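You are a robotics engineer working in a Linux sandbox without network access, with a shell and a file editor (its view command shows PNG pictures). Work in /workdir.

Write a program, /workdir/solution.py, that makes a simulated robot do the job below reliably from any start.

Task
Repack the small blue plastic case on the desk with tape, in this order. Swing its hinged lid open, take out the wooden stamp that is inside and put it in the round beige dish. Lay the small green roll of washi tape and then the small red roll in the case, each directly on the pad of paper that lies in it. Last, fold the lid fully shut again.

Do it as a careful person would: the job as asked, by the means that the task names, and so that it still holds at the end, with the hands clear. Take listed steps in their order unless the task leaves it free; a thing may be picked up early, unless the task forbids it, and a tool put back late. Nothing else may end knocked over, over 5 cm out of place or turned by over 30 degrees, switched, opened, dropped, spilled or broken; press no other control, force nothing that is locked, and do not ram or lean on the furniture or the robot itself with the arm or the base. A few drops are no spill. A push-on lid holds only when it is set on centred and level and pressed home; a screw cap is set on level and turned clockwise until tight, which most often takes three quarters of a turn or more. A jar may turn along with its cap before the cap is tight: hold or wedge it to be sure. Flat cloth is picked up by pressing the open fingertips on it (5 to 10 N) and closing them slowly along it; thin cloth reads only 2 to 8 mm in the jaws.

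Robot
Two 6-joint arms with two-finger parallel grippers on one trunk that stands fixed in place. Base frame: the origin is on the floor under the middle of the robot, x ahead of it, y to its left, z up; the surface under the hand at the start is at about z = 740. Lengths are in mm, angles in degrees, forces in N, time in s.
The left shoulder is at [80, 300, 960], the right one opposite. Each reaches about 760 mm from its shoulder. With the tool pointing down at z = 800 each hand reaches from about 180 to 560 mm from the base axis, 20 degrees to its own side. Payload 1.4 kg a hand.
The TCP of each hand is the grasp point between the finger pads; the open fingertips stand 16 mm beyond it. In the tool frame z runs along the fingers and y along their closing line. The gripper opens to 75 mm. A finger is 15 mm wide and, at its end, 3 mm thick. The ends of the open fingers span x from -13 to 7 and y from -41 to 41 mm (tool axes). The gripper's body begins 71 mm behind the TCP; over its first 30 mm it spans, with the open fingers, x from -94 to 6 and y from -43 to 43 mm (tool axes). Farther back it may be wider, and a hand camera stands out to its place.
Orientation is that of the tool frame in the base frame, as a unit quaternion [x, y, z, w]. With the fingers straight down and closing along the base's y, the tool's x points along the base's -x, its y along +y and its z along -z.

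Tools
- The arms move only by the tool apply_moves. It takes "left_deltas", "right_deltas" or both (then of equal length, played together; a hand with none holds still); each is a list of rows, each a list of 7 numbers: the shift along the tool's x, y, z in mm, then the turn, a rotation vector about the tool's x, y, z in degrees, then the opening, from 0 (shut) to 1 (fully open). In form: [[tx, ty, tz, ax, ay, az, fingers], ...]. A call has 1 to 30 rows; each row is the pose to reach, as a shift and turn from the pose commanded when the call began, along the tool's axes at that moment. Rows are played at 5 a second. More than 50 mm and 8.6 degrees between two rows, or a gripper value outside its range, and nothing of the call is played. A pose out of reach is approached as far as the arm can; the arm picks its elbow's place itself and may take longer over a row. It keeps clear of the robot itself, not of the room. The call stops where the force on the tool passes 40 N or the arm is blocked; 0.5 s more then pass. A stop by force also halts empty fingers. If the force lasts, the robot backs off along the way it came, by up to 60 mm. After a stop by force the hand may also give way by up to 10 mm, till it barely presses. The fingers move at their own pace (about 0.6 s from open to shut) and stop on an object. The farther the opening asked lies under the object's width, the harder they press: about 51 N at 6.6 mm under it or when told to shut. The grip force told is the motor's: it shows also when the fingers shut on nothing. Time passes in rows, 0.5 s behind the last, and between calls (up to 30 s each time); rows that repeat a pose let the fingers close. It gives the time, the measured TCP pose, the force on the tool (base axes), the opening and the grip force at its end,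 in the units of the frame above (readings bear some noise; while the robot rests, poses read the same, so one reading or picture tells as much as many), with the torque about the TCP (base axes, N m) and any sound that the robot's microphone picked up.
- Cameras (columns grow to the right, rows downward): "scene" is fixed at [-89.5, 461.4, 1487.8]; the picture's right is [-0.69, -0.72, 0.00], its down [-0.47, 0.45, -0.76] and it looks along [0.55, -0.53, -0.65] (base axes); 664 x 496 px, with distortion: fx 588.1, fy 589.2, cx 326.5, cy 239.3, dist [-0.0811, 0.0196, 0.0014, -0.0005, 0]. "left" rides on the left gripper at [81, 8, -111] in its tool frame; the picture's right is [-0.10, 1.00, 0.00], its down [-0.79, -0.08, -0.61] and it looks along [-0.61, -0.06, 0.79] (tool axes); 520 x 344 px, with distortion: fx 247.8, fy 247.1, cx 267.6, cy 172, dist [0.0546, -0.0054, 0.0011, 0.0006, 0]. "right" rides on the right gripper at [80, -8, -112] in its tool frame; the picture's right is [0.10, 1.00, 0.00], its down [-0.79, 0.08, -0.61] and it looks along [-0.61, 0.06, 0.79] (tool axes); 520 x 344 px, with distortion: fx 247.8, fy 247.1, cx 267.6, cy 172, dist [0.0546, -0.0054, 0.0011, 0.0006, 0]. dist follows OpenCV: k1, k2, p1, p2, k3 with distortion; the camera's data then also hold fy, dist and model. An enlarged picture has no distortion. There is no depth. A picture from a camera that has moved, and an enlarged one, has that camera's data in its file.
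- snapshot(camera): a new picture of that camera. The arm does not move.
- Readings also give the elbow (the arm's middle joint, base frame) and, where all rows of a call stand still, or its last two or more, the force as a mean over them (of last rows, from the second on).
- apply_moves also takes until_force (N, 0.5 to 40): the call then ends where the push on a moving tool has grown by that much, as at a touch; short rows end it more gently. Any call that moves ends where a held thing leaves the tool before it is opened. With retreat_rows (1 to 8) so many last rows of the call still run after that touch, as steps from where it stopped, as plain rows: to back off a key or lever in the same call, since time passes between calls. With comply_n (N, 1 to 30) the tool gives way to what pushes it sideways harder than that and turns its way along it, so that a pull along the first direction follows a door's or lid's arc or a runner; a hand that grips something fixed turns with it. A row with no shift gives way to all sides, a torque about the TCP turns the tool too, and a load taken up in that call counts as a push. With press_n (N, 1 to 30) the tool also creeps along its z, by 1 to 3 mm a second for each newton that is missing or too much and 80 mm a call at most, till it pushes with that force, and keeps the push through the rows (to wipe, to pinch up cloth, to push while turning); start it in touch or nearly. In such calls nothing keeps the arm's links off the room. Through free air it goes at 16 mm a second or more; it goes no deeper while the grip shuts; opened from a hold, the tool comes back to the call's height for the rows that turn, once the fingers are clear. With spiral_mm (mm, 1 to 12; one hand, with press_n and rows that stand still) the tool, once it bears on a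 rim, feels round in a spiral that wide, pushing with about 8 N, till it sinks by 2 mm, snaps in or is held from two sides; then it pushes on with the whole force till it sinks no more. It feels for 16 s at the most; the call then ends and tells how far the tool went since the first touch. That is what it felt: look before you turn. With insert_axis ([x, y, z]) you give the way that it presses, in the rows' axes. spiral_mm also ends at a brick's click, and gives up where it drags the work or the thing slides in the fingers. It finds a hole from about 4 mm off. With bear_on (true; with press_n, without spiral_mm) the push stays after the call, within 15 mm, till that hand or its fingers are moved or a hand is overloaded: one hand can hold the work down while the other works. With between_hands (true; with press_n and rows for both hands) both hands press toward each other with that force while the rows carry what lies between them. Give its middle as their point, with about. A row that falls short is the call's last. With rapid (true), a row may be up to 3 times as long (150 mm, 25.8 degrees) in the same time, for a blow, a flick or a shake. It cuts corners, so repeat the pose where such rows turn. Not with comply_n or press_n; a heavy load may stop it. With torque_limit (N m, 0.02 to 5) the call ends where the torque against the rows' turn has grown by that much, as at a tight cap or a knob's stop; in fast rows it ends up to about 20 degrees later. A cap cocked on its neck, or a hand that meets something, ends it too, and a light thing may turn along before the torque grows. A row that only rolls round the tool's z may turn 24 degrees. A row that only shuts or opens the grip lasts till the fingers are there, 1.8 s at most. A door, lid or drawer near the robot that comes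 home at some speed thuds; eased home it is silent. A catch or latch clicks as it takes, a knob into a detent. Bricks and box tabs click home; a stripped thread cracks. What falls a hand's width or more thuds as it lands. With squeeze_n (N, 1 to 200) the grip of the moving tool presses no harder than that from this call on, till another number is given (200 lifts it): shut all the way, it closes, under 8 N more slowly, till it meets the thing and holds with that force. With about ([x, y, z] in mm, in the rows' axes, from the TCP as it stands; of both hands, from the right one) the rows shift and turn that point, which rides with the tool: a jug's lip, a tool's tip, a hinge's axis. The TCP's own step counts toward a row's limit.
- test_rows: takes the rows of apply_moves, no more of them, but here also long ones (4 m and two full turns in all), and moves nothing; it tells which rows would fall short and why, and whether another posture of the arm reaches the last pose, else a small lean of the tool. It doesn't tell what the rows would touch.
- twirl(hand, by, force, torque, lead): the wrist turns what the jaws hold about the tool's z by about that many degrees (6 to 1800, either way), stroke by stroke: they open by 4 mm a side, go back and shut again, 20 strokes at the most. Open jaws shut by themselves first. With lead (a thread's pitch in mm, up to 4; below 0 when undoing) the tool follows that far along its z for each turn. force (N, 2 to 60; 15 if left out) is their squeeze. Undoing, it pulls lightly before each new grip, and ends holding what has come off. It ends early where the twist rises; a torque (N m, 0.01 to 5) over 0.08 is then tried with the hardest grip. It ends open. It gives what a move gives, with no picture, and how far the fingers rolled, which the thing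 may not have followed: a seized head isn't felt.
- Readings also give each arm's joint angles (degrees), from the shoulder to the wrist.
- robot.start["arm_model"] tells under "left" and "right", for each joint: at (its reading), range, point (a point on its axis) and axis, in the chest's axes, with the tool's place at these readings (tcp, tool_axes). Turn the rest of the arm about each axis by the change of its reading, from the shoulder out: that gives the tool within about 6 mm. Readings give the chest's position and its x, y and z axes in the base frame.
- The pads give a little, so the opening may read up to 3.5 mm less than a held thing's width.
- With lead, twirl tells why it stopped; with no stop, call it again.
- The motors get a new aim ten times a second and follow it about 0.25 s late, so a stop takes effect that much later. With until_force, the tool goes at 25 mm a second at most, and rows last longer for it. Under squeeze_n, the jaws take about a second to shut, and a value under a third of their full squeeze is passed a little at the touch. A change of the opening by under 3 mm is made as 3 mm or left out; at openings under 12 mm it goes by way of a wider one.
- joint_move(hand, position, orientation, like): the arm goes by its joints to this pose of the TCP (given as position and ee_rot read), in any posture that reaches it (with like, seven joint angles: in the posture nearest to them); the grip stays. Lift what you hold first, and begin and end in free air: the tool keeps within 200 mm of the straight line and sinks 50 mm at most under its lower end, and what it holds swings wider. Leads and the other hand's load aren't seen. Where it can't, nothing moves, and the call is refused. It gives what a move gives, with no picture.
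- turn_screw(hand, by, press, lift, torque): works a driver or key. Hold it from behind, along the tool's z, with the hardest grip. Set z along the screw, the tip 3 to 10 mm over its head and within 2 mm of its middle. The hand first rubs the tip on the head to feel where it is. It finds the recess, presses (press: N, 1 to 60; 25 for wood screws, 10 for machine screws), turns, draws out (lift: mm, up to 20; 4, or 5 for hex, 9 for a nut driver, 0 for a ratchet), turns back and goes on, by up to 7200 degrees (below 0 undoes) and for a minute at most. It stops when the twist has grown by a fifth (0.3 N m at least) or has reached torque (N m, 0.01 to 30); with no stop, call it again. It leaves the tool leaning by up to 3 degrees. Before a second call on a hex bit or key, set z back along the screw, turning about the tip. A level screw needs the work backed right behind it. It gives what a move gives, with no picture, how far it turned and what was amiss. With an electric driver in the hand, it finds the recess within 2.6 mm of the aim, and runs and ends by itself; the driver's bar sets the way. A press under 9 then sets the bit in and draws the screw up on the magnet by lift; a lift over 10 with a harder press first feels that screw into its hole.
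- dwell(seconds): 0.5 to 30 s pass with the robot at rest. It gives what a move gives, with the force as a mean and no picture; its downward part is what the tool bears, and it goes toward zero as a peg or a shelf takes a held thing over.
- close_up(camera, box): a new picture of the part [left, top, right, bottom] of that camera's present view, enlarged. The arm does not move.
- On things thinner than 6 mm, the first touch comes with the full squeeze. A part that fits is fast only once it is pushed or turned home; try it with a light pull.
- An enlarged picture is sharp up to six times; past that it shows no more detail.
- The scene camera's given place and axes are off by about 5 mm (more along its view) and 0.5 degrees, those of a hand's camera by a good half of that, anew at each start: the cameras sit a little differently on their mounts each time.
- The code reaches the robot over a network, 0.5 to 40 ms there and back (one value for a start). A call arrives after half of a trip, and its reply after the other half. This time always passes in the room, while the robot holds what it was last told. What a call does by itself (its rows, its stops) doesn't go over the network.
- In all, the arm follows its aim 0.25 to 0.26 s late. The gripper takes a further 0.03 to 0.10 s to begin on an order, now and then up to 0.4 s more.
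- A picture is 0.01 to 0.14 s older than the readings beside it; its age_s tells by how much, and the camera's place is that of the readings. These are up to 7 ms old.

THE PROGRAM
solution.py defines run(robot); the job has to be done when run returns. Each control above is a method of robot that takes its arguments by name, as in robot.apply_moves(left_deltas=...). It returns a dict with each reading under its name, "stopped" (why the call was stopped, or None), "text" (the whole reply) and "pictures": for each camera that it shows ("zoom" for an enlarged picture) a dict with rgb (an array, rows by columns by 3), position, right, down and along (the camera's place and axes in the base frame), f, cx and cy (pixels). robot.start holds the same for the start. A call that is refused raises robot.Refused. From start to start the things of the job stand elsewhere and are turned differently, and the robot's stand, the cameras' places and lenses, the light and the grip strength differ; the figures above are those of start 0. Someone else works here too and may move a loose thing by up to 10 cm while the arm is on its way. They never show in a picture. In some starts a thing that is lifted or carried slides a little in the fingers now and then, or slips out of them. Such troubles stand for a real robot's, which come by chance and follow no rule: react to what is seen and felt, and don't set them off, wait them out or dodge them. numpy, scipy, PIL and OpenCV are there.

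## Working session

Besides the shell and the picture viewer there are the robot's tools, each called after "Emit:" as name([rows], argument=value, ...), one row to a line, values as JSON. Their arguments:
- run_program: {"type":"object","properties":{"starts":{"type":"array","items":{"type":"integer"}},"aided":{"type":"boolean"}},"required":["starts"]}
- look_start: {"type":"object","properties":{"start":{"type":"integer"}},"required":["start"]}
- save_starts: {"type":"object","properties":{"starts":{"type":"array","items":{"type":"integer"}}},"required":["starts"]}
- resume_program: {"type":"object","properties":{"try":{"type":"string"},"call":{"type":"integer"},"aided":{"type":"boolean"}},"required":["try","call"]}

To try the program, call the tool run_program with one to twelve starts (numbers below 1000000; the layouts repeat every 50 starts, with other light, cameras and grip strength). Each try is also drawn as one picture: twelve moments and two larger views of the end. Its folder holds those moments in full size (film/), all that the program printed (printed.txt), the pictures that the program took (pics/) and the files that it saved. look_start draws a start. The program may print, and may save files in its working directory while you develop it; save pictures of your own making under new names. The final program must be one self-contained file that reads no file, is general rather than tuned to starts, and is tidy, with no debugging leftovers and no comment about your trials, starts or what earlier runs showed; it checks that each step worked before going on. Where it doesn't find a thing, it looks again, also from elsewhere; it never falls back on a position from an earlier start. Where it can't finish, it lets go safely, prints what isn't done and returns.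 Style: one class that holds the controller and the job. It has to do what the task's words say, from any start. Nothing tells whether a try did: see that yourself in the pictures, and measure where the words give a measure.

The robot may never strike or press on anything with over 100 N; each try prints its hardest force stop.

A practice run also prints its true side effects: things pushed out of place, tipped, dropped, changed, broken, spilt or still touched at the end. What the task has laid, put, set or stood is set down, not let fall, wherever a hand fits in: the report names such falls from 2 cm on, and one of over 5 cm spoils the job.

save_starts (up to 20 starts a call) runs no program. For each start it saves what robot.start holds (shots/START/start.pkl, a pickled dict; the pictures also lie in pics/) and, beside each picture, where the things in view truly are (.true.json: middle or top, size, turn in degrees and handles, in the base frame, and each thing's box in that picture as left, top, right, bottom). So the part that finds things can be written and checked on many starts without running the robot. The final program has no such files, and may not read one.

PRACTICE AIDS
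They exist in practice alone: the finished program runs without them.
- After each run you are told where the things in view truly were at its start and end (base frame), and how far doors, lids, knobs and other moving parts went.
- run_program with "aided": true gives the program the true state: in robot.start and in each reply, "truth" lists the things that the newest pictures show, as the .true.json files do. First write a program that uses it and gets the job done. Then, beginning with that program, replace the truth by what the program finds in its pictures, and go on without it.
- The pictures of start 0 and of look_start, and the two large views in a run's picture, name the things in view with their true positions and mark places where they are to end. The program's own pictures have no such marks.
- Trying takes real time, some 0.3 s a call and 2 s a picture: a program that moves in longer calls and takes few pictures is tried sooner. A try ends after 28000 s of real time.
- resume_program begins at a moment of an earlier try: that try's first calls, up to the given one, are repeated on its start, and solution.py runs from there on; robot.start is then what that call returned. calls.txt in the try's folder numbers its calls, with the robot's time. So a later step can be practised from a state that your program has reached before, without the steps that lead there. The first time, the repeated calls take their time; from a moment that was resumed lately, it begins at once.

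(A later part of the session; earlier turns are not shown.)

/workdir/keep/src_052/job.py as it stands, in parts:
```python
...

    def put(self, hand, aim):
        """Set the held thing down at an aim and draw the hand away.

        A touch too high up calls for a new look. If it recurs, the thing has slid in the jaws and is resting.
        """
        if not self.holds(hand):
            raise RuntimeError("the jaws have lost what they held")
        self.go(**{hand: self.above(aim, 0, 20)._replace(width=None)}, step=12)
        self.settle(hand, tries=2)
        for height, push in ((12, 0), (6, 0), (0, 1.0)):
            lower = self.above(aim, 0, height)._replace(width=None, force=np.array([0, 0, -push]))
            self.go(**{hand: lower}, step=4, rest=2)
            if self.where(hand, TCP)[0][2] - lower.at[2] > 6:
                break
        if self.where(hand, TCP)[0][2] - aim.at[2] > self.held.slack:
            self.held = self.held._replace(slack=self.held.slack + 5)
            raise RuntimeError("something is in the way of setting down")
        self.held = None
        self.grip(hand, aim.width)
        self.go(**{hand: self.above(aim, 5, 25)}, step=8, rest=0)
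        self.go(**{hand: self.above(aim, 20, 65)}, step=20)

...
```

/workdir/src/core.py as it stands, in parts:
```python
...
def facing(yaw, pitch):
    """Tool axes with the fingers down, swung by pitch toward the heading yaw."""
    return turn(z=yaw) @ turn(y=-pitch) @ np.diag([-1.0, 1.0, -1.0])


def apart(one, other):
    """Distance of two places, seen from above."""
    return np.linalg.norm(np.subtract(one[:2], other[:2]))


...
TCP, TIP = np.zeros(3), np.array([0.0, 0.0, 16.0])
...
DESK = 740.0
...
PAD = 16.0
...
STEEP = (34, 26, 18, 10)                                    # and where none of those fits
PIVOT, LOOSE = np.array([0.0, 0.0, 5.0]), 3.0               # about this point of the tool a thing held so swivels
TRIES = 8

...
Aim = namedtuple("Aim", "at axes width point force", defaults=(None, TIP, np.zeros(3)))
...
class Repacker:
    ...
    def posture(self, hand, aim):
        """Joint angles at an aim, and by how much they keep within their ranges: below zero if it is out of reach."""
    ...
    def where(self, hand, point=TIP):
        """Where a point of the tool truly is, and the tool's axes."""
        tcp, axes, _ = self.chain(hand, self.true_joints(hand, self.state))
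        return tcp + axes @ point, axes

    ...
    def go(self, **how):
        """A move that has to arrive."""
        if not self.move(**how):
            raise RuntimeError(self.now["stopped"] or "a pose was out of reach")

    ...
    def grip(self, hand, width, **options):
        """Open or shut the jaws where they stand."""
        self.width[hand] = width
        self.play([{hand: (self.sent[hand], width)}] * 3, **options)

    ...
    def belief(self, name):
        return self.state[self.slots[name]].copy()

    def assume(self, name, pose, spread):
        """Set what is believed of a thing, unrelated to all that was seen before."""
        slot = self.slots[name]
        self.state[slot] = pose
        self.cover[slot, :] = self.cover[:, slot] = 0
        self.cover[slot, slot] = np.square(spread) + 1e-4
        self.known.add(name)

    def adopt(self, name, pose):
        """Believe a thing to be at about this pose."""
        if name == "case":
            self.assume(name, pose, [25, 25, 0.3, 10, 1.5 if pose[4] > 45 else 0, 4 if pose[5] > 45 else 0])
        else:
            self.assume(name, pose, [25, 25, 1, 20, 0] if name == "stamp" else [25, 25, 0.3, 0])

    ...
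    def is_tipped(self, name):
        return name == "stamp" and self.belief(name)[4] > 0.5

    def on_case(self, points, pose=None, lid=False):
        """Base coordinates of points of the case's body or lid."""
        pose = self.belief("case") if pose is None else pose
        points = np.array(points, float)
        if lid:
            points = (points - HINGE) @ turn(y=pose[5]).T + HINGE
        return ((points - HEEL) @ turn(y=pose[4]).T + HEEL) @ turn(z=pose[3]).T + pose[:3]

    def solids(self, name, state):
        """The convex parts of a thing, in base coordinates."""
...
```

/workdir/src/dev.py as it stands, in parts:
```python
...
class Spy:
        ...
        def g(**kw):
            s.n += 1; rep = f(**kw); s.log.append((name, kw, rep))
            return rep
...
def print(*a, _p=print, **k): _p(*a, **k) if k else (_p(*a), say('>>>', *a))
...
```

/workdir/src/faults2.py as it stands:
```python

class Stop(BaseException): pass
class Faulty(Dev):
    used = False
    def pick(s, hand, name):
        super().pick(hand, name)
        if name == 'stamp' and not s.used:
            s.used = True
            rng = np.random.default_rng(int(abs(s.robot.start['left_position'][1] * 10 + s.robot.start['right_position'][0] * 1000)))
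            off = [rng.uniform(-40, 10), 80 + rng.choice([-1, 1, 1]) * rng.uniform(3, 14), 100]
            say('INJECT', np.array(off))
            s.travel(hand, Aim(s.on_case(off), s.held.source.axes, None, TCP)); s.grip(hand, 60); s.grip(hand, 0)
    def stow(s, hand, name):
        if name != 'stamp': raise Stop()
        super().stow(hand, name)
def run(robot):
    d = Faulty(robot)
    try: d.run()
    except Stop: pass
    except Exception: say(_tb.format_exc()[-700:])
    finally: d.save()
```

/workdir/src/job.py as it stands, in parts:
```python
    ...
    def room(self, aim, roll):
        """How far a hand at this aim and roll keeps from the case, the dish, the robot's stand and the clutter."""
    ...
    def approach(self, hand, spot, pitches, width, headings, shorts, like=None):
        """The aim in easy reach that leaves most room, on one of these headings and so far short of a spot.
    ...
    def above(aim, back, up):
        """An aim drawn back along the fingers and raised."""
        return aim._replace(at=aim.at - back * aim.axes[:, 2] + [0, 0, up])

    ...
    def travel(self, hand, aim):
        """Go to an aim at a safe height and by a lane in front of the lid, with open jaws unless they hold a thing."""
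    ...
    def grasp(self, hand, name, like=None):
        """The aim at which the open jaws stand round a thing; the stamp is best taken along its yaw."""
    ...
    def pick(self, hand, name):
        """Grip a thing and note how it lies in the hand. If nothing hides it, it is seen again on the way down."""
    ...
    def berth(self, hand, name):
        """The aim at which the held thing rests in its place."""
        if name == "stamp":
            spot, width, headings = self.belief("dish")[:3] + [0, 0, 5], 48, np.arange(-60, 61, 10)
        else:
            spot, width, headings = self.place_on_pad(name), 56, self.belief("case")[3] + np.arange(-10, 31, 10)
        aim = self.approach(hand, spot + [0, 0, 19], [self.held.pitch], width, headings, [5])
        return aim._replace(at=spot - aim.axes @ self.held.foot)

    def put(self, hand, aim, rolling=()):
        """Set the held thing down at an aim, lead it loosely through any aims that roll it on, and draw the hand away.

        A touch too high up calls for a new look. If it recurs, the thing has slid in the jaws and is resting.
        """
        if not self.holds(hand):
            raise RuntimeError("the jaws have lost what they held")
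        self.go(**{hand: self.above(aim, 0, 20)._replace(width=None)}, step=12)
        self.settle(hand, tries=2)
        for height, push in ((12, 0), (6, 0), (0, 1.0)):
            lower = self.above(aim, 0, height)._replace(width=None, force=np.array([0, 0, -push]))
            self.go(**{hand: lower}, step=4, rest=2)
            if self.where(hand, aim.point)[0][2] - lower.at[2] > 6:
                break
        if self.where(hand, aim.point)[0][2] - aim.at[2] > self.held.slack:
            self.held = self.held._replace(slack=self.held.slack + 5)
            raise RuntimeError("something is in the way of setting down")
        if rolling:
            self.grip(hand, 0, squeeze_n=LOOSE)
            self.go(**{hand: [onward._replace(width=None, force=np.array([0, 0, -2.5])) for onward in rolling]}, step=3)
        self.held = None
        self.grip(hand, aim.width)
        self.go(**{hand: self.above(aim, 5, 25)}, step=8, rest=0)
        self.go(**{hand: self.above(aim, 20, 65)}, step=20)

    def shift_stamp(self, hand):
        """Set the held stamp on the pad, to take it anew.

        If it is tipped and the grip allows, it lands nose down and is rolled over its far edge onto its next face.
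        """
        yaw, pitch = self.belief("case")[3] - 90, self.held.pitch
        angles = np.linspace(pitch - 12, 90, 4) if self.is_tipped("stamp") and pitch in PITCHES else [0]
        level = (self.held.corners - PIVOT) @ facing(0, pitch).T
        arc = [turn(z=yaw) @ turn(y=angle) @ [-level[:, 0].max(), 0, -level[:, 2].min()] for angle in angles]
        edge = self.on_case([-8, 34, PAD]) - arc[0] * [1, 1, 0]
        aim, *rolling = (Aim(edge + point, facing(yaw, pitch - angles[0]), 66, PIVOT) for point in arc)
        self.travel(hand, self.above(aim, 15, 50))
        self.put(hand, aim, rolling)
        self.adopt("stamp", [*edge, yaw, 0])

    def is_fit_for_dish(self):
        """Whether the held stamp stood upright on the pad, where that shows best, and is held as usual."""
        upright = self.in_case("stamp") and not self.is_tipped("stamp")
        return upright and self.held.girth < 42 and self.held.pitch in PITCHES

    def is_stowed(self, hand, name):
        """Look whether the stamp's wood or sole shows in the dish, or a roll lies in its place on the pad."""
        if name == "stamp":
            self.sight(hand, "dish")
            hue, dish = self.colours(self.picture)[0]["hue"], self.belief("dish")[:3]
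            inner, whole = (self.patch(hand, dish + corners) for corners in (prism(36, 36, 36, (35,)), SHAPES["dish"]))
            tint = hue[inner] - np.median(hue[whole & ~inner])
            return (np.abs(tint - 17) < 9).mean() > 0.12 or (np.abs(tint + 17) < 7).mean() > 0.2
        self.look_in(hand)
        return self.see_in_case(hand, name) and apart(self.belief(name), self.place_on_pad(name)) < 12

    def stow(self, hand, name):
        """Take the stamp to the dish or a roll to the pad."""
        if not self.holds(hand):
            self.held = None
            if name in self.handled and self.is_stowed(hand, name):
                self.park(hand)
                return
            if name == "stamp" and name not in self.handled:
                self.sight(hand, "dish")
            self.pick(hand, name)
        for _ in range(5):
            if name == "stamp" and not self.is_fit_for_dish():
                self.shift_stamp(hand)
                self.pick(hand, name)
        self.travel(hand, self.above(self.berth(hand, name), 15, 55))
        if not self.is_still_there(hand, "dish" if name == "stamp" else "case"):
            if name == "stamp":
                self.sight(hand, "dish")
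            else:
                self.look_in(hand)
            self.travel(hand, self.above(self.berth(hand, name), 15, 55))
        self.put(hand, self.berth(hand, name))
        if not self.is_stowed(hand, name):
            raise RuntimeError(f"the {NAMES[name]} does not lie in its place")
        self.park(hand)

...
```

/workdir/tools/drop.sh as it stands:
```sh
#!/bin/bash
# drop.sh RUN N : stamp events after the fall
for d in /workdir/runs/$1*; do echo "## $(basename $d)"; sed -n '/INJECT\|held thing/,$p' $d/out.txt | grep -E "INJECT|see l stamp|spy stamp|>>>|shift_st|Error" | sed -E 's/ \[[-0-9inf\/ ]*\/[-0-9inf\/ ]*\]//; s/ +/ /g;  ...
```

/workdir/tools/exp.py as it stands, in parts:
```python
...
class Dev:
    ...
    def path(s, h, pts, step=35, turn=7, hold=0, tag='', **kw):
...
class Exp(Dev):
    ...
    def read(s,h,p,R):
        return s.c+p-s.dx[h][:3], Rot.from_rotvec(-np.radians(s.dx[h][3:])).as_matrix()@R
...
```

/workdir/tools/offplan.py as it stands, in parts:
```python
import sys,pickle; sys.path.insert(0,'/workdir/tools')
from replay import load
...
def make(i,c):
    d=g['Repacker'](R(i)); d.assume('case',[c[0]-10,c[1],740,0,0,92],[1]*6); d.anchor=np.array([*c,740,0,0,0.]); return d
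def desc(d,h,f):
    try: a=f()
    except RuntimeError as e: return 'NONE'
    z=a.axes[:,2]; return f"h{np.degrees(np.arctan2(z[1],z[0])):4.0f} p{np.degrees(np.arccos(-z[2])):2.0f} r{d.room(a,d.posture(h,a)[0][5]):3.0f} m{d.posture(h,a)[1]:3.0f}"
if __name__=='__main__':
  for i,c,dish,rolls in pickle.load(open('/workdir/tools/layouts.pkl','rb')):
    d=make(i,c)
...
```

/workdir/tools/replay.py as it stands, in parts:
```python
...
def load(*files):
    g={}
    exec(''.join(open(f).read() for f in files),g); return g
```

```bash
cd /workdir; for s in 54 82; do sed -n '/INJECT/,$p' runs/060_start$s/out.txt | cut -c1-130 | head -13; done; ls runs/060_start54/film runs/060_start82/film | tr '\n' ' '
```

```text
INJECT roll
== shift_stamp left
  #85 172.6 l tcp [471.3  -1.4 855.6] err [0.3 0.7 1. ] defl 4 F [-7.1, 3.9, -1.0] w 35.5 15.7
== put left
  #86 174.1 l tcp [472.3  -5.2 811.5] err [1.3 0.1 1.5] defl 9 F [-0.4, -1.3, 1.5] w 35.5 16.0
  #87 175.4 l tcp [470.4  -4.  801. ] err [-0.6  1.3 -0.9] defl 7 F [0.5, -0.1, 0.9] w 35.5 15.6
  #88 176.8 l tcp [470.7  -4.3 797.5] err [-0.3  0.9  1.5] defl 9 F [-0.5, 0.0, 2.1] w 35.5 15.5
  #89 178.5 l tcp [473.4  -6.5 790.2] err [ 2.4 -1.2  0.3] defl 14 F [-5.0, 3.6, 0.7] w 35.5 15.8
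  #90 179.6 l tcp [473.8  -6.6 790.1] err [ 2.8 -1.3  0.1] defl 14 F [-6.1, 5.2, 1.6] w 35.7 6.9
  #91 183.4 l tcp [471.3 -24.2 790. ] err [ 0.1 12.5  3.5] defl 20 F [-4.9, 4.6, 4.1] w 35.7 6.8
  #92 185.3 l tcp [471.8 -23.1 790.7] err [ 0.6 13.7  4.1] defl 21 F [-2.4, 1.5, -0.8] w 65.7 0.1
  #93 187.4 l tcp [469.9  -4.8 815.5] err [-1.1 -0.6 -4.3] defl 8 F [11.2, -8.9, -1.0] w 65.7 0.0
  #94 188.9 l tcp [470.2  -0.7 874.7] err [-0.8  0.4  0.2] defl 4 F [3.7, -2.3, 1.0] w 65.7 0.1
INJECT roll
== shift_stamp left
  #88 178.4 l tcp [436.6  95.1 857.4] err [-1.7 -1.9 -0.9] defl 3 F [-5.1, 0.9, 0.0] w 35.5 15.3
== put left
  #89 179.9 l tcp [435.5  94.9 812.3] err [-2.8  0.9 -1.4] defl 5 F [0.1, -1.2, 1.0] w 35.5 15.5
  #90 180.9 l tcp [434.9  94.9 810.4] err [-3.4  1.  -3.2] defl 3 F [-5.3, 2.6, -0.1] w 35.5 15.2
  #91 181.8 l tcp [437.7  94.1 811.5] err [-0.6  0.2 -2.1] defl 2 F [-4.4, 2.1, -0.1] w 35.5 15.0
  #92 183.2 l tcp [436.7  95.  802.2] err [-1.5  1.1 -3.4] defl 3 F [-4.0, 1.8, 0.6] w 35.5 15.5
  #93 184.5 l tcp [439.   94.4 799.1] err [ 0.7  0.5 -0.5] defl 6 F [-0.9, -1.0, 1.3] w 35.5 15.5
  #94 186.3 l tcp [442.1  91.8 794. ] err [ 3.9 -2.1  0.4] defl 12 F [-0.5, 0.3, 1.7] w 35.5 15.8
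  #95 187.4 l tcp [442.3  92.2 793.9] err [ 4.  -1.8  0.3] defl 12 F [-3.0, 1.6, 1.6] w 35.8 6.3
  #96 191.2 l tcp [438.8  72.8 790.2] err [ 0.4 11.8  4.8] defl 18 F [-4.0, 3.9, 3.5] w 35.8 4.8
  #97 193.0 l tcp [439.5  74.3 790.3] err [ 1.1 13.4  4.9] defl 19 F [0.8, -1.1, 0.5] w 65.9 0.0
runs/060_start54/film: 00_0s.png 01_1s.png 02_17s.png 03_41s.png 04_60s.png 05_83s.png 06_99s.png 07_123s.png 08_146s.png 09_173s.png 10_204s.png 11_231s.png  runs/060_start82/film: 00_0s.png 01_1s.png 02_13s.png 03_39s.png 04_56s.png 05_78s.png 06_93s.png 07_118s.png 08_146s.png 09_178s.png 10_213s.png 11_239s.png 
```

```bash
cd /workdir; sed -i 's/np.linspace(pitch - 12, 90, 4)/np.linspace(pitch - 12, 105, 4)/' src/job.py; cat src/core.py src/job.py src/dev.py src/faults2.py > solution.py; python -c "import solution"
```

```text
(no output)
```

Emit:
run_program(starts=[80,81,84,88], aided=true)

```text
start 80: the program ran to its end; ended at 347 s after 171 calls; force stops 0; side effects: none; picture: runs/061_start80/film.png
truly, at the start (base frame, mm): autumn leaves project case lid middle [459.0, 70.0, 798.0], turned to -0.0 degrees (shut 0.0, open 170.0); rubber stamp middle [460.0, 70.0, 771.0], turned -180.0 degrees; sorting dish middle [486.0, 293.0, 758.0], turned 167.0 degrees; washi tape middle [347.0, -57.0, 747.0], turned 153.0 degrees; paper pad middle [460.0, 70.0, 750.0], turned -90.0 degrees; washi tape middle [562.0, -211.0, 747.0], turned 57.0 degrees; class card middle [400.0, -330.0, 741.0], turned -180.0 degrees; sequin packet middle [536.0, 485.0, 875.0], turned 179.0 degrees; sequin packet middle [532.0, 487.0, 846.0], turned 180.0 degrees; sequin packet middle [536.0, 486.0, 817.0], turned 178.0 degrees; basket middle [535.0, 490.0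, 802.0], turned -90.0 degrees; sequin packet middle [531.0, 493.0, 788.0], turned -179.0 degrees; stapler arm middle [635.0, 339.0, 781.0], turned to -0.0 degrees (shut 0.0, open 9.0); sequin packet middle [532.0, 489.0, 759.0], turned -178.0 degrees; coloured pencil middle [648.0, 214.0, 910.0], turned -176.0 degrees; coloured pencil middle [646.0, 198.0, 910.0], turned -117.0 degrees
truly, at the end (base frame, mm): autumn leaves project case lid middle [573.0, 26.0, 860.0], turned to 119.4 degrees (shut 0.0, open 170.0); rubber stamp middle [490.0, 297.0, 760.0], turned -180.0 degrees; sorting dish middle [487.0, 294.0, 758.0], turned 169.0 degrees; washi tape middle [347.0, -57.0, 747.0], turned 153.0 degrees; paper pad middle [477.0, 47.0, 750.0], turned -102.0 degrees; washi tape middle [562.0, -211.0, 747.0], turned 57.0 degrees; sequin packet middle [536.0, 485.0, 875.0], turned 179.0 degrees; sequin packet middle [532.0, 487.0, 846.0], turned 180.0 degrees; class card middle [400.0, -330.0, 741.0], turned -180.0 degrees; sequin packet middle [536.0, 486.0, 817.0], turned 178.0 degrees; basket middle [535.0, 490.0, 802.0], turned -90.0 degrees; sequin packet middle [531.0, 493.0, 788.0], turned -179.0 degrees; sequin packet middle [532.0, 489.0, 759.0], turned -178.0 degrees; coloured pencil middle [648.0, 214.0, 910.0], turned -176.0 degrees; stapler arm middle [635.0, 339.0, 781.0], turned to -0.0 degrees (shut 0.0, open 9.0); coloured pencil middle [646.0, 198.0, 910.0], turned -117.0 degrees
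truly, parts that move: autumn leaves project case lid turns from 0 (shut) to 170 (open) degrees: -0 at the start, -0 to 121.8 on the way, 119.4 at the end; stapler arm turns from 0 (shut) to 9 (open) degrees: -0 at the start, -0 to -0 on the way, -0 at the end
Trying to put the stamp in the dish: the jaws have lost what they held

start 81: the program ran to its end; ended at 259 s after 138 calls; force stops 0; side effects: rubber stamp was dropped, not set down; picture: runs/061_start81/film.png
truly, at the start (base frame, mm): autumn leaves project case lid middle [459.0, -30.0, 798.0], turned to -0.0 degrees (shut 0.0, open 170.0); rubber stamp middle [460.0, -30.0, 771.0], turned -180.0 degrees; sorting dish middle [518.0, 143.0, 758.0], turned -87.0 degrees; washi tape middle [410.0, -187.0, 747.0], turned -107.0 degrees; paper pad middle [460.0, -30.0, 750.0], turned -90.0 degrees; washi tape middle [486.0, -247.0, 747.0], turned -21.0 degrees; sequin packet middle [536.0, 385.0, 875.0], turned 179.0 degrees; sequin packet middle [532.0, 387.0, 846.0], turned 180.0 degrees; sequin packet middle [536.0, 386.0, 817.0], turned 178.0 degrees; sequin packet middle [531.0, 393.0, 788.0], turned -179.0 degrees; basket middle [535.0, 390.0, 802.0], turned -90.0 degrees; class card middle [400.0, -430.0, 741.0], turned -180.0 degrees; sequin packet middle [532.0, 389.0, 759.0], turned -178.0 degrees; stapler arm middle [635.0, 239.0, 781.0], turned to -0.0 degrees (shut 0.0, open 9.0); stapler middle [635.0, 240.0, 756.0], turned -100.0 degrees; gel pen middle [655.0, -209.0, 979.0], turned -31.0 degrees
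truly, at the end (base frame, mm): autumn leaves project case lid middle [527.0, -29.0, 870.0], turned to 89.5 degrees (shut 0.0, open 170.0); rubber stamp middle [452.0, 83.0, 755.0], turned -156.0 degrees; sorting dish middle [518.0, 143.0, 758.0], turned -87.0 degrees; washi tape middle [410.0, -187.0, 747.0], turned -107.0 degrees; paper pad middle [464.0, -30.0, 750.0], turned -88.0 degrees; washi tape middle [486.0, -247.0, 747.0], turned -21.0 degrees; sequin packet middle [536.0, 385.0, 875.0], turned 179.0 degrees; sequin packet middle [532.0, 387.0, 846.0], turned 180.0 degrees; class card middle [400.0, -430.0, 741.0], turned -180.0 degrees; sequin packet middle [536.0, 386.0, 817.0], turned 178.0 degrees; basket middle [535.0, 390.0, 802.0], turned -90.0 degrees; sequin packet middle [531.0, 393.0, 788.0], turned -179.0 degrees; sequin packet middle [532.0, 389.0, 759.0], turned -178.0 degrees; coloured pencil middle [648.0, 114.0, 910.0], turned -176.0 degrees; stapler arm middle [635.0, 239.0, 781.0], turned to -0.0 degrees (shut 0.0, open 9.0); gel pen middle [655.0, -209.0, 979.0], turned -31.0 degrees
truly, parts that move: autumn leaves project case lid turns from 0 (shut) to 170 (open) degrees: -0 at the start, -0 to 105.8 on the way, 89.5 at the end; stapler arm turns from 0 (shut) to 9 (open) degrees: -0 at the start, -0 to -0 on the way, -0 at the end
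Trying to put the stamp in the dish: the jaws have lost what they held
Trying to put the stamp in the dish: there is no room to take the stamp
Trying to put the stamp in the dish: there is no room to take the stamp
Trying to put the stamp in the dish: there is no room to take the stamp
Trying to put the stamp in the dish: there is no room to take the stamp
Trying to put the stamp in the dish: there is no room to take the stamp
Trying to put the stamp in the dish: there is no room to take the stamp
Trying to put the stamp in the dish: there is no room to take the stamp
Not done: put the stamp in the dish; lay the green roll in the case; lay the red roll in the case; shut the lid

start 84: the program ran to its end; ended at 378 s after 194 calls; force stops 0; side effects: none; picture: runs/061_start84/film.png
truly, at the start (base frame, mm): autumn leaves project case lid middle [459.0, 70.0, 798.0], turned to -0.0 degrees (shut 0.0, open 170.0); rubber stamp middle [460.0, 70.0, 771.0], turned -180.0 degrees; sorting dish middle [530.0, 252.0, 758.0], turned -7.0 degrees; washi tape middle [409.0, -168.0, 747.0], turned -101.0 degrees; paper pad middle [460.0, 70.0, 750.0], turned -90.0 degrees; washi tape middle [525.0, -77.0, 747.0], turned -164.0 degrees; class card middle [400.0, -330.0, 741.0], turned -180.0 degrees; sequin packet middle [536.0, 485.0, 875.0], turned 179.0 degrees; sequin packet middle [532.0, 487.0, 846.0], turned 180.0 degrees; sequin packet middle [536.0, 486.0, 817.0], turned 178.0 degrees; basket middle [535.0, 490.0, 802.0], turned -90.0 degrees; sequin packet middle [531.0, 493.0, 788.0], turned -179.0 degrees; stapler arm middle [635.0, 339.0, 781.0], turned to -0.0 degrees (shut 0.0, open 9.0); sequin packet middle [532.0, 489.0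, 759.0], turned -178.0 degrees; coloured pencil middle [648.0, 214.0, 910.0], turned -176.0 degrees; coloured pencil middle [646.0, 198.0, 910.0], turned -117.0 degrees
truly, at the end (base frame, mm): autumn leaves project case lid middle [538.0, 13.0, 869.0], turned to 97.7 degrees (shut 0.0, open 170.0); rubber stamp middle [534.0, 254.0, 760.0], turned 172.0 degrees; sorting dish middle [531.0, 253.0, 758.0], turned -6.0 degrees; washi tape middle [409.0, -168.0, 747.0], turned -101.0 degrees; paper pad middle [465.0, 33.0, 750.0], turned -106.0 degrees; washi tape middle [525.0, -77.0, 747.0], turned -164.0 degrees; sequin packet middle [536.0, 485.0, 875.0], turned 179.0 degrees; sequin packet middle [532.0, 487.0, 846.0], turned 180.0 degrees; class card middle [400.0, -330.0, 741.0], turned -180.0 degrees; sequin packet middle [536.0, 486.0, 817.0], turned 178.0 degrees; basket middle [535.0, 490.0, 802.0], turned -90.0 degrees; sequin packet middle [531.0, 493.0, 788.0], turned -179.0 degrees; sequin packet middle [532.0, 489.0, 759.0], turned -178.0 degrees; gel pen middle [655.0, -109.0, 979.0], turned -31.0 degrees; gel pen middle [670.0, -218.0, 1006.0], turned 180.0 degrees; gel pen middle [667.0, -140.0, 1006.0], turned -177.0 degrees
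truly, parts that move: autumn leaves project case lid turns from 0 (shut) to 170 (open) degrees: -0 at the start, -0 to 105.9 on the way, 97.7 at the end; stapler arm turns from 0 (shut) to 9 (open) degrees: -0 at the start, -0 to -0 on the way, -0 at the end
Trying to put the stamp in the dish: the jaws have lost what they held

start 88: the program ran to its end; ended at 258 s after 133 calls; force stops 0; side effects: none; picture: runs/061_start88/film.png
truly, at the start (base frame, mm): autumn leaves project case lid middle [509.0, -30.0, 798.0], turned to -0.0 degrees (shut 0.0, open 170.0); rubber stamp middle [510.0, -30.0, 771.0], turned -180.0 degrees; sorting dish middle [436.0, 157.0, 758.0], turned 98.0 degrees; washi tape middle [482.0, -201.0, 747.0], turned -166.0 degrees; paper pad middle [510.0, -30.0, 750.0], turned -90.0 degrees; washi tape middle [568.0, -251.0, 747.0], turned -69.0 degrees; class card middle [450.0, -430.0, 741.0], turned -180.0 degrees; sequin packet middle [586.0, 385.0, 875.0], turned 179.0 degrees; sequin packet middle [582.0, 387.0, 846.0], turned 180.0 degrees; sequin packet middle [586.0, 386.0, 817.0], turned 178.0 degrees; sequin packet middle [581.0, 393.0, 788.0], turned -179.0 degrees; basket middle [585.0, 390.0, 802.0], turned -90.0 degrees; sequin packet middle [582.0, 389.0, 759.0], turned -178.0 degrees; stapler arm middle [685.0, 239.0, 781.0], turned to -0.0 degrees (shut 0.0, open 9.0); project case middle [510.0, -30.0, 768.0], turned -90.0 degrees; stapler middle [685.0, 240.0, 756.0], turned -100.0 degrees
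truly, at the end (base frame, mm): autumn leaves project case lid middle [557.0, -33.0, 870.0], turned to 92.6 degrees (shut 0.0, open 170.0); rubber stamp middle [439.0, 158.0, 760.0], turned 159.0 degrees; sorting dish middle [437.0, 157.0, 758.0], turned 98.0 degrees; washi tape middle [482.0, -201.0, 747.0], turned -166.0 degrees; paper pad middle [491.0, -30.0, 750.0], turned -92.0 degrees; washi tape middle [568.0, -251.0, 747.0], turned -69.0 degrees; sequin packet middle [586.0, 385.0, 875.0], turned 179.0 degrees; sequin packet middle [582.0, 387.0, 846.0], turned 180.0 degrees; sequin packet middle [586.0, 386.0, 817.0], turned 178.0 degrees; class card middle [450.0, -430.0, 741.0], turned -180.0 degrees; basket middle [585.0, 390.0, 802.0], turned -90.0 degrees; sequin packet middle [581.0, 393.0, 788.0], turned -179.0 degrees; sequin packet middle [582.0, 389.0, 759.0], turned -178.0 degrees; stapler arm middle [685.0, 239.0, 781.0], turned to -0.0 degrees (shut 0.0, open 9.0); gel pen middle [705.0, -209.0, 979.0], turned -31.0 degrees; coloured pencil middle [698.0, 114.0, 910.0], turned -176.0 degrees
truly, parts that move: autumn leaves project case lid turns from 0 (shut) to 170 (open) degrees: -0 at the start, -0 to 104.8 on the way, 92.6 at the end; stapler arm turns from 0 (shut) to 9 (open) degrees: -0 at the start, -0 to -0 on the way, -0 at the end
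Trying to put the stamp in the dish: the jaws have lost what they held
```

```bash
cd /workdir; tools/drop.sh 061 22
```

```text
## 061_start80
INJECT [5 86 100]
>>> : the jaws have lost what they held
#95 ok 0.66>0.66 [419 207 740 -87 1] d [-6 10 0] yaw -178 tilt 90
#97 ok 0.95>0.83 [423 210 740 -79 2] d [-2 13 -0] yaw -178 tilt 90
== shift_stamp left
#115 ok 0.94>0.89 [452 122 756 -86 2] d [-2 17 -0] yaw 179 tilt 90
== shift_stamp left
#133 ok 0.93>0.92 [459 110 756 -97 2] d [-1 16 -0] yaw 172 tilt 90
== shift_stamp left
#153 ok 0.97>0.96 [456 79 756 -187 0] d [-3 17 0] yaw 171 tilt 0
## 061_start81
INJECT [9 83 100]
>>> : the jaws have lost what they held
#96 ok 0.97>0.97 [445 81 739 23 0] d [-6 -1 -0] yaw -156 tilt 0
#98 ok 0.96>0.95 [445 82 739 23 0] d [-6 -0 -0] yaw -156 tilt 0
>>> : there is no room to take the stamp
#104 ok 0.97>0.95 [446 83 740 22 0] d [-5 0 -0] yaw -156 tilt 0
>>> : there is no room to take the stamp
#110 ok 0.97>0.95 [447 83 740 22 0] d [-5 0 0] yaw -156 tilt 0
>>> : there is no room to take the stamp
#116 ok 0.97>0.96 [447 83 740 22 0] d [-4 0 0] yaw -156 tilt 0
>>> : there is no room to take the stamp
#122 ok 0.96>0.95 [447 83 740 22 0] d [-4 0 0] yaw -156 tilt 0
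>>> : there is no room to take the stamp
#128 ok 0.97>0.96 [447 83 740 22 0] d [-4 0 0] yaw -156 tilt 0
>>> : there is no room to take the stamp
#134 ok 0.96>0.96 [447 83 740 22 0] d [-4 0 0] yaw -156 tilt 0
>>> : there is no room to take the stamp
>>> Not done: put the stamp in the dish; lay the green roll in the case; lay the red roll in the case; shut th
## 061_start84
INJECT [1 70 100]
>>> : the jaws have lost what they held
#99 ok 0.90>0.88 [468 65 756 91 3] d [8 -10 0] yaw -176 tilt 180
== shift_stamp left
#120 ok 0.94>0.85 [455 87 756 -79 2] d [7 -12 0] yaw -176 tilt 90
== shift_stamp left
#138 ok 0.94>0.81 [465 75 756 -87 2] d [7 -12 -0] yaw 175 tilt 90
== shift_stamp left
#156 ok 0.93>0.83 [471 66 756 265 2] d [7 -11 0] yaw 169 tilt 90
== shift_stamp left
#174 ok 0.96>0.96 [458 40 756 -194 0] d [7 -9 0] yaw 167 tilt 0
## 061_start88
INJECT [-18 89 100]
>>> : the jaws have lost what they held
#96 ok 0.91>0.86 [471 86 740 -8 0] d [-3 -1 -0] yaw 171 tilt 0
#98 ok 0.86>0.74 [471 86 740 -7 0] d [-3 -1 -0] yaw 171 tilt 0
== shift_stamp left
#114 ok 0.97>0.96 [471 8 756 -183 0] d [-4 -1 0] yaw 177 tilt 0
```

```bash
cd /workdir; python - <<'E'
def rep(a,b):
    global s
    assert s.count(a)==1,(s.count(a),a)
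    s=s.replace(a,b)
s=open('src/job.py').read()
rep('''    def put(self, hand, aim, rolling=()):
        """Set the held thing down at an aim, lead it loosely through any aims that roll it on, and draw the hand away.
''','''    def put(self, hand, aim):
        """Set the held thing down at an aim and draw the hand away.
''')
rep('''        if rolling:
            self.grip(hand, 0, squeeze_n=LOOSE)
            self.go(**{hand: [onward._replace(width=None, force=np.array([0, 0, -2.5])) for onward in rolling]}, step=3)
''','')
a=s.index('    def shift_stamp'); b=s.index('    def is_stowed')
s=s[:a]+'''    def edge_berth(self, hand):
        """The aim at which the held stamp stands on its far edge on the free desk, tilted past its balance."""
        spot = max((self.anchor[:2] + [-75, y] for y in (150, 290)), key=lambda at: apart(at, self.belief("dish")))
        aim = self.approach(hand, np.r_[spot, DESK + 30], OVER, self.held.girth + 14, np.arange(-40, 41, 10), [0])
        return aim._replace(at=np.r_[spot, DESK - (self.held.corners @ aim.axes[2]).min()])

    def turn_stamp(self, hand):
        """Let the held stamp settle on its next face, and take it anew."""
        aim = self.edge_berth(hand)
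        self.travel(hand, self.above(aim, 15, 50))
        self.put(hand, aim)
        self.adopt("stamp", [*aim.at[:2], DESK, 0, 0])
        self.pick(hand, "stamp")

'''+s[b:]
rep('''        for _ in range(5):
            if name == "stamp" and not self.is_fit_for_dish():
                self.shift_stamp(hand)
                self.pick(hand, name)
''','''        for _ in range(5):
            if self.is_tipped(name):
                self.turn_stamp(hand)
''')
rep('''self.belief("dish")[:3] + [0, 0, 5], 48, np.arange(-60, 61, 10)''','''self.belief("dish")[:3] + [0, 0, 5], self.held.girth + 12, np.arange(-60, 61, 10)''')
open('src/job.py','w').write(s)
s=open('src/core.py').read()
rep('''PIVOT, LOOSE = np.array([0.0, 0.0, 5.0]), 3.0               # about this point of the tool a thing held so swivels
''','''OVER = (-20, -14)                                           # and to turn a thing over its edge
''')
open('src/core.py','w').write(s)
E
sed -i 's/shift_stamp/turn_stamp/' src/dev.py; sed -i 's/shift_st/turn_st/' tools/drop.sh
cat > tools/edgeplan.py <<'E'
import sys; sys.path.insert(0,'/workdir/tools')
from offplan import *
for i,c,dish,rolls in pickle.load(open('/workdir/tools/layouts.pkl','rb')):
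    d=make(i,c); d.assume('dish',[c[0]+dish[0][0],c[1]+dish[0][1],740,0],[1]*4)
    d.held=g['Held'](0,50,0,g['block']((-20,20),(-25,25),(-10,30)),0,42,9)
    out=[desc(d,'left',lambda:d.edge_berth('left'))]
    try:
        a=d.edge_berth('left'); h=np.degrees(np.arctan2(-a.axes[1,2],-a.axes[0,2])); out.append(f"up m{d.posture('left',d.above(a,20,65))[1]:3.0f}")
        for lie in (1,2,0):
            d.assume('stamp',[*(a.at+g['turn'](z=h)@[15,0,0])[:2],740,h+90*(lie==0),lie],[1]*5); out.append(desc(d,'left',lambda:d.grasp('left','stamp')))
    except RuntimeError: pass
    print(i,c,np.array(dish[0][:2]),' | '.join(out))
E
python tools/edgeplan.py
```

```text
0 [410, 20] [-32 209] NONE
1 [460, 20] [-30 224] h-140 p14 r  1 m 38 | up m 23 | h  40 p42 r  9 m 47 | h  40 p46 r  8 m 43 | h  40 p42 r  7 m 47
2 [410, 20] [ 31 166] NONE
3 [460, 20] [-61 167] NONE
4 [510, -30] [  9 163] NONE
5 [460, 70] [-89 170] NONE
6 [510, -30] [-43 162] NONE
7 [460, -30] [-94 339] h-160 p20 r 22 m 23 | up m  8 | h  20 p50 r 16 m 41 | h  20 p42 r 10 m 46 | h  20 p42 r  6 m 45
8 [460, -30] [-31 219] NONE
9 [460, 70] [-63 210] NONE
10 [460, 20] [-35 178] NONE
11 [460, 20] [-21 181] NONE
12 [460, 70] [ 50 209] NONE
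13 [460, 20] [-15 174] NONE
14 [460, 20] [  8 193] NONE
15 [410, 20] [  8 189] NONE
16 [460, -30] [ 16 192] NONE
17 [460, -30] [-33 167] NONE
18 [460, 70] [ 25 204] NONE
19 [510, 20] [-32 180] NONE
20 [510, 20] [-83 180] NONE
21 [460, -30] [-15 222] h-150 p14 r  5 m 33 | up m 18 | h  30 p50 r 14 m 40 | h  30 p42 r 10 m 48 | h  30 p42 r  7 m 48
22 [460, 20] [-17 180] NONE
23 [410, 20] [-66 181] NONE
24 [510, 20] [-88 331] h-160 p20 r 24 m 12 | up m -4 | h  20 p50 r 16 m 42 | h  20 p42 r 10 m 48 | h  20 p42 r  6 m 48
25 [460, 20] [-36 213] NONE
26 [460, -30] [-92 234] h 170 p14 r -0 m 22 | up m  7 | h -10 p42 r  8 m 36 | h -10 p42 r -1 m 36 | h -10 p42 r -2 m 35
27 [510, 70] [-56 217] NONE
28 [460, 70] [-84 221] NONE
29 [460, 20] [ 15 189] NONE
```

```bash
cd /workdir; cat > /tmp/e2.py <<'E'
import sys; sys.path.insert(0,'/workdir/tools')
from offplan import *
from itertools import product
A,F,T=g['Aim'],g['facing'],g['TCP']
C=list(product((-95,-60,-20,20,60),(130,160,200,240,280),range(-90,61,15)))
tab=[]
L=pickle.load(open('/workdir/tools/layouts.pkl','rb'))
for i,c,dish,rolls in L:
    d=make(i,c); d.assume('dish',[c[0]+dish[0][0],c[1]+dish[0][1],740,0],[1]*4); row=[]
    for x,y,h in C:
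        s=np.array([c[0]+x,c[1]+y,770.])
        if g['apart'](s,d.belief('dish'))<80: row.append(-50); continue
        a=A(s,F(h,-20),56,T); q,m=d.posture('left',a)
        if m<8: row.append(-40); continue
        r=d.room(a,q[5]); b=A(s+g['turn'](z=h)@[12,0,0],F(h,42),62,T); q,m=d.posture('left',b)
        row.append(min(r,d.room(b,q[5]),20) if m>3 else -30)
    tab.append(row); k=np.argsort(row)[::-1]; print(i,c,np.array(dish[0][:2]),int((np.array(row)>8).sum()),[(C[j],round(row[j])) for j in k[:3]],flush=True)
pickle.dump((C,np.array(tab)),open('/tmp/e2.pkl','wb'))
E
python /tmp/e2.py | cut -c1-120; python - <<'E'
import pickle,numpy as np,itertools
C,t=pickle.load(open('/tmp/e2.pkl','rb'))
S=sorted({c[:2] for c in C}); m=np.array([t[:,[i for i,c in enumerate(C) if c[:2]==s]].max(1) for s in S])
for k in (1,2,3):
    b=sorted(itertools.combinations(range(len(S)),k),key=lambda ix:-np.minimum(m[list(ix)].max(0),12).sum())[:2]
    for ix in b: print([S[i] for i in ix],np.sort(m[list(ix)].max(0)).round()[:8])
E
```

```text
0 [410, 20] [-32 209] 0 [((-95, 130, 60), 1), ((20, 130, 45), -1), ((-60, 130, 60), -2)]
1 [460, 20] [-30 224] 0 [((-95, 130, 60), 7), ((-95, 130, 45), 2), ((-95, 130, 30), 0)]
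2 [410, 20] [ 31 166] 10 [((-95, 280, -90), 20), ((-95, 240, -90), 20), ((-95, 280, -75), 17)]
3 [460, 20] [-61 167] 1 [((-95, 280, -75), 11), ((-95, 280, -60), 5), ((-95, 280, -90), 5)]
4 [510, -30] [  9 163] 10 [((-95, 280, -60), 20), ((-95, 280, -90), 16), ((-95, 280, -75), 15)]
5 [460, 70] [-89 170] 0 [((-95, 280, -75), 3), ((-95, 280, -60), 1), ((-95, 280, -30), 0)]
6 [510, -30] [-43 162] 4 [((-95, 280, -60), 13), ((-95, 280, -75), 11), ((-95, 280, -45), 9)]
7 [460, -30] [-94 339] 15 [((-95, 240, -45), 20), ((-95, 160, 60), 20), ((-95, 160, 0), 20)]
8 [460, -30] [-31 219] 0 [((-95, 130, 60), 3), ((-95, 130, 45), 2), ((-95, 130, 30), 0)]
9 [460, 70] [-63 210] 0 [((-20, 130, 30), 0), ((20, 130, 45), -1), ((-95, 130, 60), -2)]
10 [460, 20] [-35 178] 1 [((-95, 280, -60), 12), ((-95, 280, -45), 5), ((-95, 280, -75), 5)]
11 [460, 20] [-21 181] 2 [((-95, 280, -60), 10), ((-95, 280, -45), 9), ((-95, 280, -75), 5)]
12 [460, 70] [ 50 209] 23 [((-95, 240, -90), 20), ((-95, 240, -75), 20), ((-95, 280, -75), 20)]
13 [460, 20] [-15 174] 3 [((-95, 280, -60), 15), ((-95, 280, -45), 13), ((-95, 280, -75), 9)]
14 [460, 20] [  8 193] 6 [((-95, 280, -45), 13), ((-95, 200, -90), 10), ((-95, 280, -60), 10)]
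15 [410, 20] [  8 189] 5 [((-95, 280, -45), 11), ((-95, 200, -90), 11), ((-95, 280, -90), 10)]
16 [460, -30] [ 16 192] 10 [((-95, 240, -90), 16), ((-95, 280, -90), 14), ((-95, 280, -45), 13)]
17 [460, -30] [-33 167] 3 [((-95, 280, -60), 18), ((-95, 280, -75), 9), ((-95, 280, -45), 9)]
18 [460, 70] [ 25 204] 14 [((-95, 240, -90), 20), ((-95, 240, -15), 15), ((-95, 160, 15), 13)]
19 [510, 20] [-32 180] 1 [((-95, 280, -60), 10), ((-95, 280, -45), 6), ((-95, 280, -75), 5)]
20 [510, 20] [-83 180] 0 [((-95, 280, -90), 2), ((-95, 280, -75), 2), ((-95, 280, -45), -2)]
21 [460, -30] [-15 222] 1 [((-95, 130, 60), 9), ((-95, 130, 15), 3), ((-60, 130, 60), 3)]
22 [460, 20] [-17 180] 2 [((-95, 280, -45), 11), ((-95, 280, -60), 11), ((-95, 280, -75), 7)]
23 [410, 20] [-66 181] 0 [((-95, 280, -75), 3), ((-95, 280, -60), 3), ((-95, 280, -90), 3)]
24 [510, 20] [-88 331] 9 [((-95, 200, 0), 20), ((-95, 160, 60), 20), ((-95, 160, 15), 20)]
25 [460, 20] [-36 213] 0 [((-95, 130, 60), 3), ((-95, 130, 45), 2), ((20, 130, 45), -1)]
26 [460, -30] [-92 234] 0 [((-95, 130, 15), 4), ((-60, 130, 45), 2), ((-20, 130, 45), 2)]
27 [510, 70] [-56 217] 0 [((-95, 130, 60), -2), ((-95, 130, 45), -2), ((-95, 130, -60), -2)]
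28 [460, 70] [-84 221] 0 [((-20, 130, 45), 2), ((-60, 130, 30), 0), ((-20, 130, 30), 0)]
29 [460, 20] [ 15 189] 10 [((-95, 280, -90), 14), ((-95, 240, -90), 14), ((-95, 280, -60), 14)]
[(-95, 280)] [-50. -50. -50. -50. -50. -50.  -2.  -2.]
[(-95, 130)] [-50. -50. -50. -50. -50. -50. -50.  -5.]
[(-95, 130), (-95, 280)] [-2. -2. -2.  1.  2.  3.  3.  3.]
[(-95, 280), (-60, 130)] [-7. -7. -2. -2. -2. -1. -0.  2.]
[(-95, 130), (-95, 160), (-95, 280)] [-2. -2. -2.  1.  2.  3.  3.  3.]
[(-95, 130), (-95, 200), (-95, 280)] [-2. -2. -2.  1.  2.  3.  3.  3.]
```

```bash
cd /workdir; python - <<'E'
def rep(a,b):
    global s
    assert s.count(a)==1,(s.count(a),a)
    s=s.replace(a,b)
s=open('src/job.py').read()
a=s.index('    def edge_berth'); b=s.index('    def is_stowed')
s=s[:a]+'''    def turn_stamp(self, hand):
        """Stand the held stamp on the pad on its far edge, so far over that it settles on its next face."""
        spot, yaw = self.on_case([-10, 38, PAD]), self.belief("case")[3] - 93
        aim = self.approach(hand, spot + [0, 0, 55], OVER, self.held.girth + 14, [yaw], [0])
        self.travel(hand, Aim(spot + [0, 0, 85], facing(yaw, 20), None, TCP))
        self.put(hand, aim._replace(at=spot - [0, 0, (self.held.corners @ aim.axes[2]).min()]))
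        self.adopt("stamp", [*spot, yaw, 0])

'''+s[b:]
rep('''                self.turn_stamp(hand)
''','''                self.turn_stamp(hand)
                self.pick(hand, name)
''')
rep('''        """Set the held thing down at an aim and draw the hand away.
''','''        """Set the held thing down at an aim and take the hand back to where it came from.
''')
rep('''        self.go(**{hand: self.above(aim, 0, 20)._replace(width=None)}, step=12)
''','''        back = Aim(*self.where(hand, TCP), None, TCP)
        self.go(**{hand: self.above(aim, 0, 20)._replace(width=None)}, step=12)
''')
rep('''        self.go(**{hand: self.above(aim, 20, 65)}, step=20)
''','''        self.go(**{hand: back}, step=20)
''')
open('src/job.py','w').write(s)
s=open('src/core.py').read()
rep('''OVER = (-20, -14)                                           # and to turn a thing over its edge
''','''OVER = (-15, -10, -5, 0, 5, 10)                             # and to turn a thing over, as far as the arm reaches
''')
open('src/core.py','w').write(s)
E
python - <<'E'
import sys; sys.path.insert(0,'/workdir/tools')
from offplan import *
for x in (410,460,485,495):
    out=[]
    for y in (-45,-30,20,70):
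        d=make(0,(x,y))
        try:
            a=d.approach('left',d.on_case([-10,38,71]),g['OVER'],50,[-93],[0]); p=np.degrees(np.arcsin(-a.axes[1,2])); b=a._replace(at=a.at-[0,0,25]); 
            t=g['Aim'](d.on_case([-10,38,101]),g['facing'](-93,20),75,g['TCP'])
            out.append(f"p{p:3.0f} m{d.posture('left',a)[1]:3.0f} r{d.room(b,d.posture('left',b)[0][5]):3.0f} top m{d.posture('left',t)[1]:3.0f} r{d.room(t,d.posture('left',t)[0][5]):3.0f}")
        except RuntimeError: out.append('NONE')
    print(x,' | '.join(out))
E
```

```text
410 p-10 m 10 r 13 top m 42 r 14 | p-15 m  7 r 10 top m 43 r 14 | p-15 m 18 r 10 top m 45 r 14 | p-15 m 26 r 10 top m 45 r 14
460 p -0 m 13 r 17 top m 33 r 14 | p -5 m  9 r 15 top m 35 r 14 | p-15 m  9 r 10 top m 37 r 14 | p-15 m 19 r 10 top m 39 r 14
485 p  5 m  8 r 18 top m 28 r 14 | p -0 m  4 r 17 top m 30 r 14 | p-10 m  8 r 13 top m 33 r 14 | p-15 m 15 r 10 top m 35 r 14
495 p 10 m 13 r 19 top m 25 r 14 | p  5 m 10 r 18 top m 27 r 14 | p-10 m  4 r 13 top m 31 r 14 | p-15 m 12 r 10 top m 33 r 14
```

```bash
cd /workdir; cat > /tmp/e3.py <<'E'
import sys; sys.path.insert(0,'/workdir/tools')
from offplan import *
from itertools import product
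A,F,T,turn=g['Aim'],g['facing'],g['TCP'],g['turn']
L=pickle.load(open('/workdir/tools/layouts.pkl','rb')); rng=np.random.default_rng(1); res={'case':[],'desk':[]}
D={}
while len(res['desk'])<80 or len(res['case'])<80:
    i,c,dish,rolls=L[rng.integers(len(L))]
    d=D.setdefault(i,make(i,c)); d.assume('dish',[c[0]+dish[0][0],c[1]+dish[0][1],740,0],[1]*4)
    where='case' if len(res['case'])<80 else 'desk'
    p=d.on_case([rng.uniform(-55,55),rng.uniform(-30,65),16]) if where=='case' else d.on_case([rng.uniform(-70,60),rng.uniform(95,150),0])
    d.assume('stamp',[*p,rng.uniform(-180,180),rng.choice([0,0,1,2,2,3])],[1]*5)
    co=np.vstack(d.solids('stamp',d.state)); rel=co-d.belief('case')[:3]
    if where=='case' and (np.abs(rel[:,:2]).max(0)>[68,78]).any(): continue
    if where=='desk' and (rel[:,1].min()<80 or np.hypot(*(co-d.belief('dish')[:3]).T[:2]).min()<45): continue
    pose=d.belief('stamp'); spot=pose[:3]+[0,0,.8*np.ptp(co[:,2])]; H=(pose[3]+[0,180,-90,90]+180)%360-180; row=[]
    for extra in (20,12):
        best=[-50,-50]
        for h,pi in product(H[abs(H)<105],(50,42,34,26,18,10)):
            a=A(spot-turn(z=h)@[4,0,0],F(h,pi),min(np.ptp(co@turn(z=h)[:,1])+extra,66),T); q,m=d.posture('left',a)
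            if m>1: best[pi<40]=max(best[pi<40],d.room(a,q[5]))
        row+=best
    res[where].append(row)
for k,r in res.items():
    r=np.array(r); print(k)
    for j,e in ((0,20),(2,12)):
        print('  extra',e,'low pitch ok',[(t,round((r[:,j]>t).mean(),2)) for t in (-3,-8,-12)],'any',[(t,round((r[:,j:j+2].max(1)>t).mean(),2)) for t in (-3,-8,-12,-16)])
E
python /tmp/e3.py 2>&1 | sed 's/np.float64//g'
```

```text
case
  extra 20 low pitch ok [(-3, (0.88)), (-8, (0.98)), (-12, (1.0))] any [(-3, (0.9)), (-8, (0.99)), (-12, (1.0)), (-16, (1.0))]
  extra 12 low pitch ok [(-3, (0.94)), (-8, (1.0)), (-12, (1.0))] any [(-3, (0.96)), (-8, (1.0)), (-12, (1.0)), (-16, (1.0))]
desk
  extra 20 low pitch ok [(-3, (0.75)), (-8, (0.94)), (-12, (1.0))] any [(-3, (0.91)), (-8, (0.98)), (-12, (1.0)), (-16, (1.0))]
  extra 12 low pitch ok [(-3, (0.76)), (-8, (0.96)), (-12, (1.0))] any [(-3, (0.92)), (-8, (0.99)), (-12, (1.0)), (-16, (1.0))]
```

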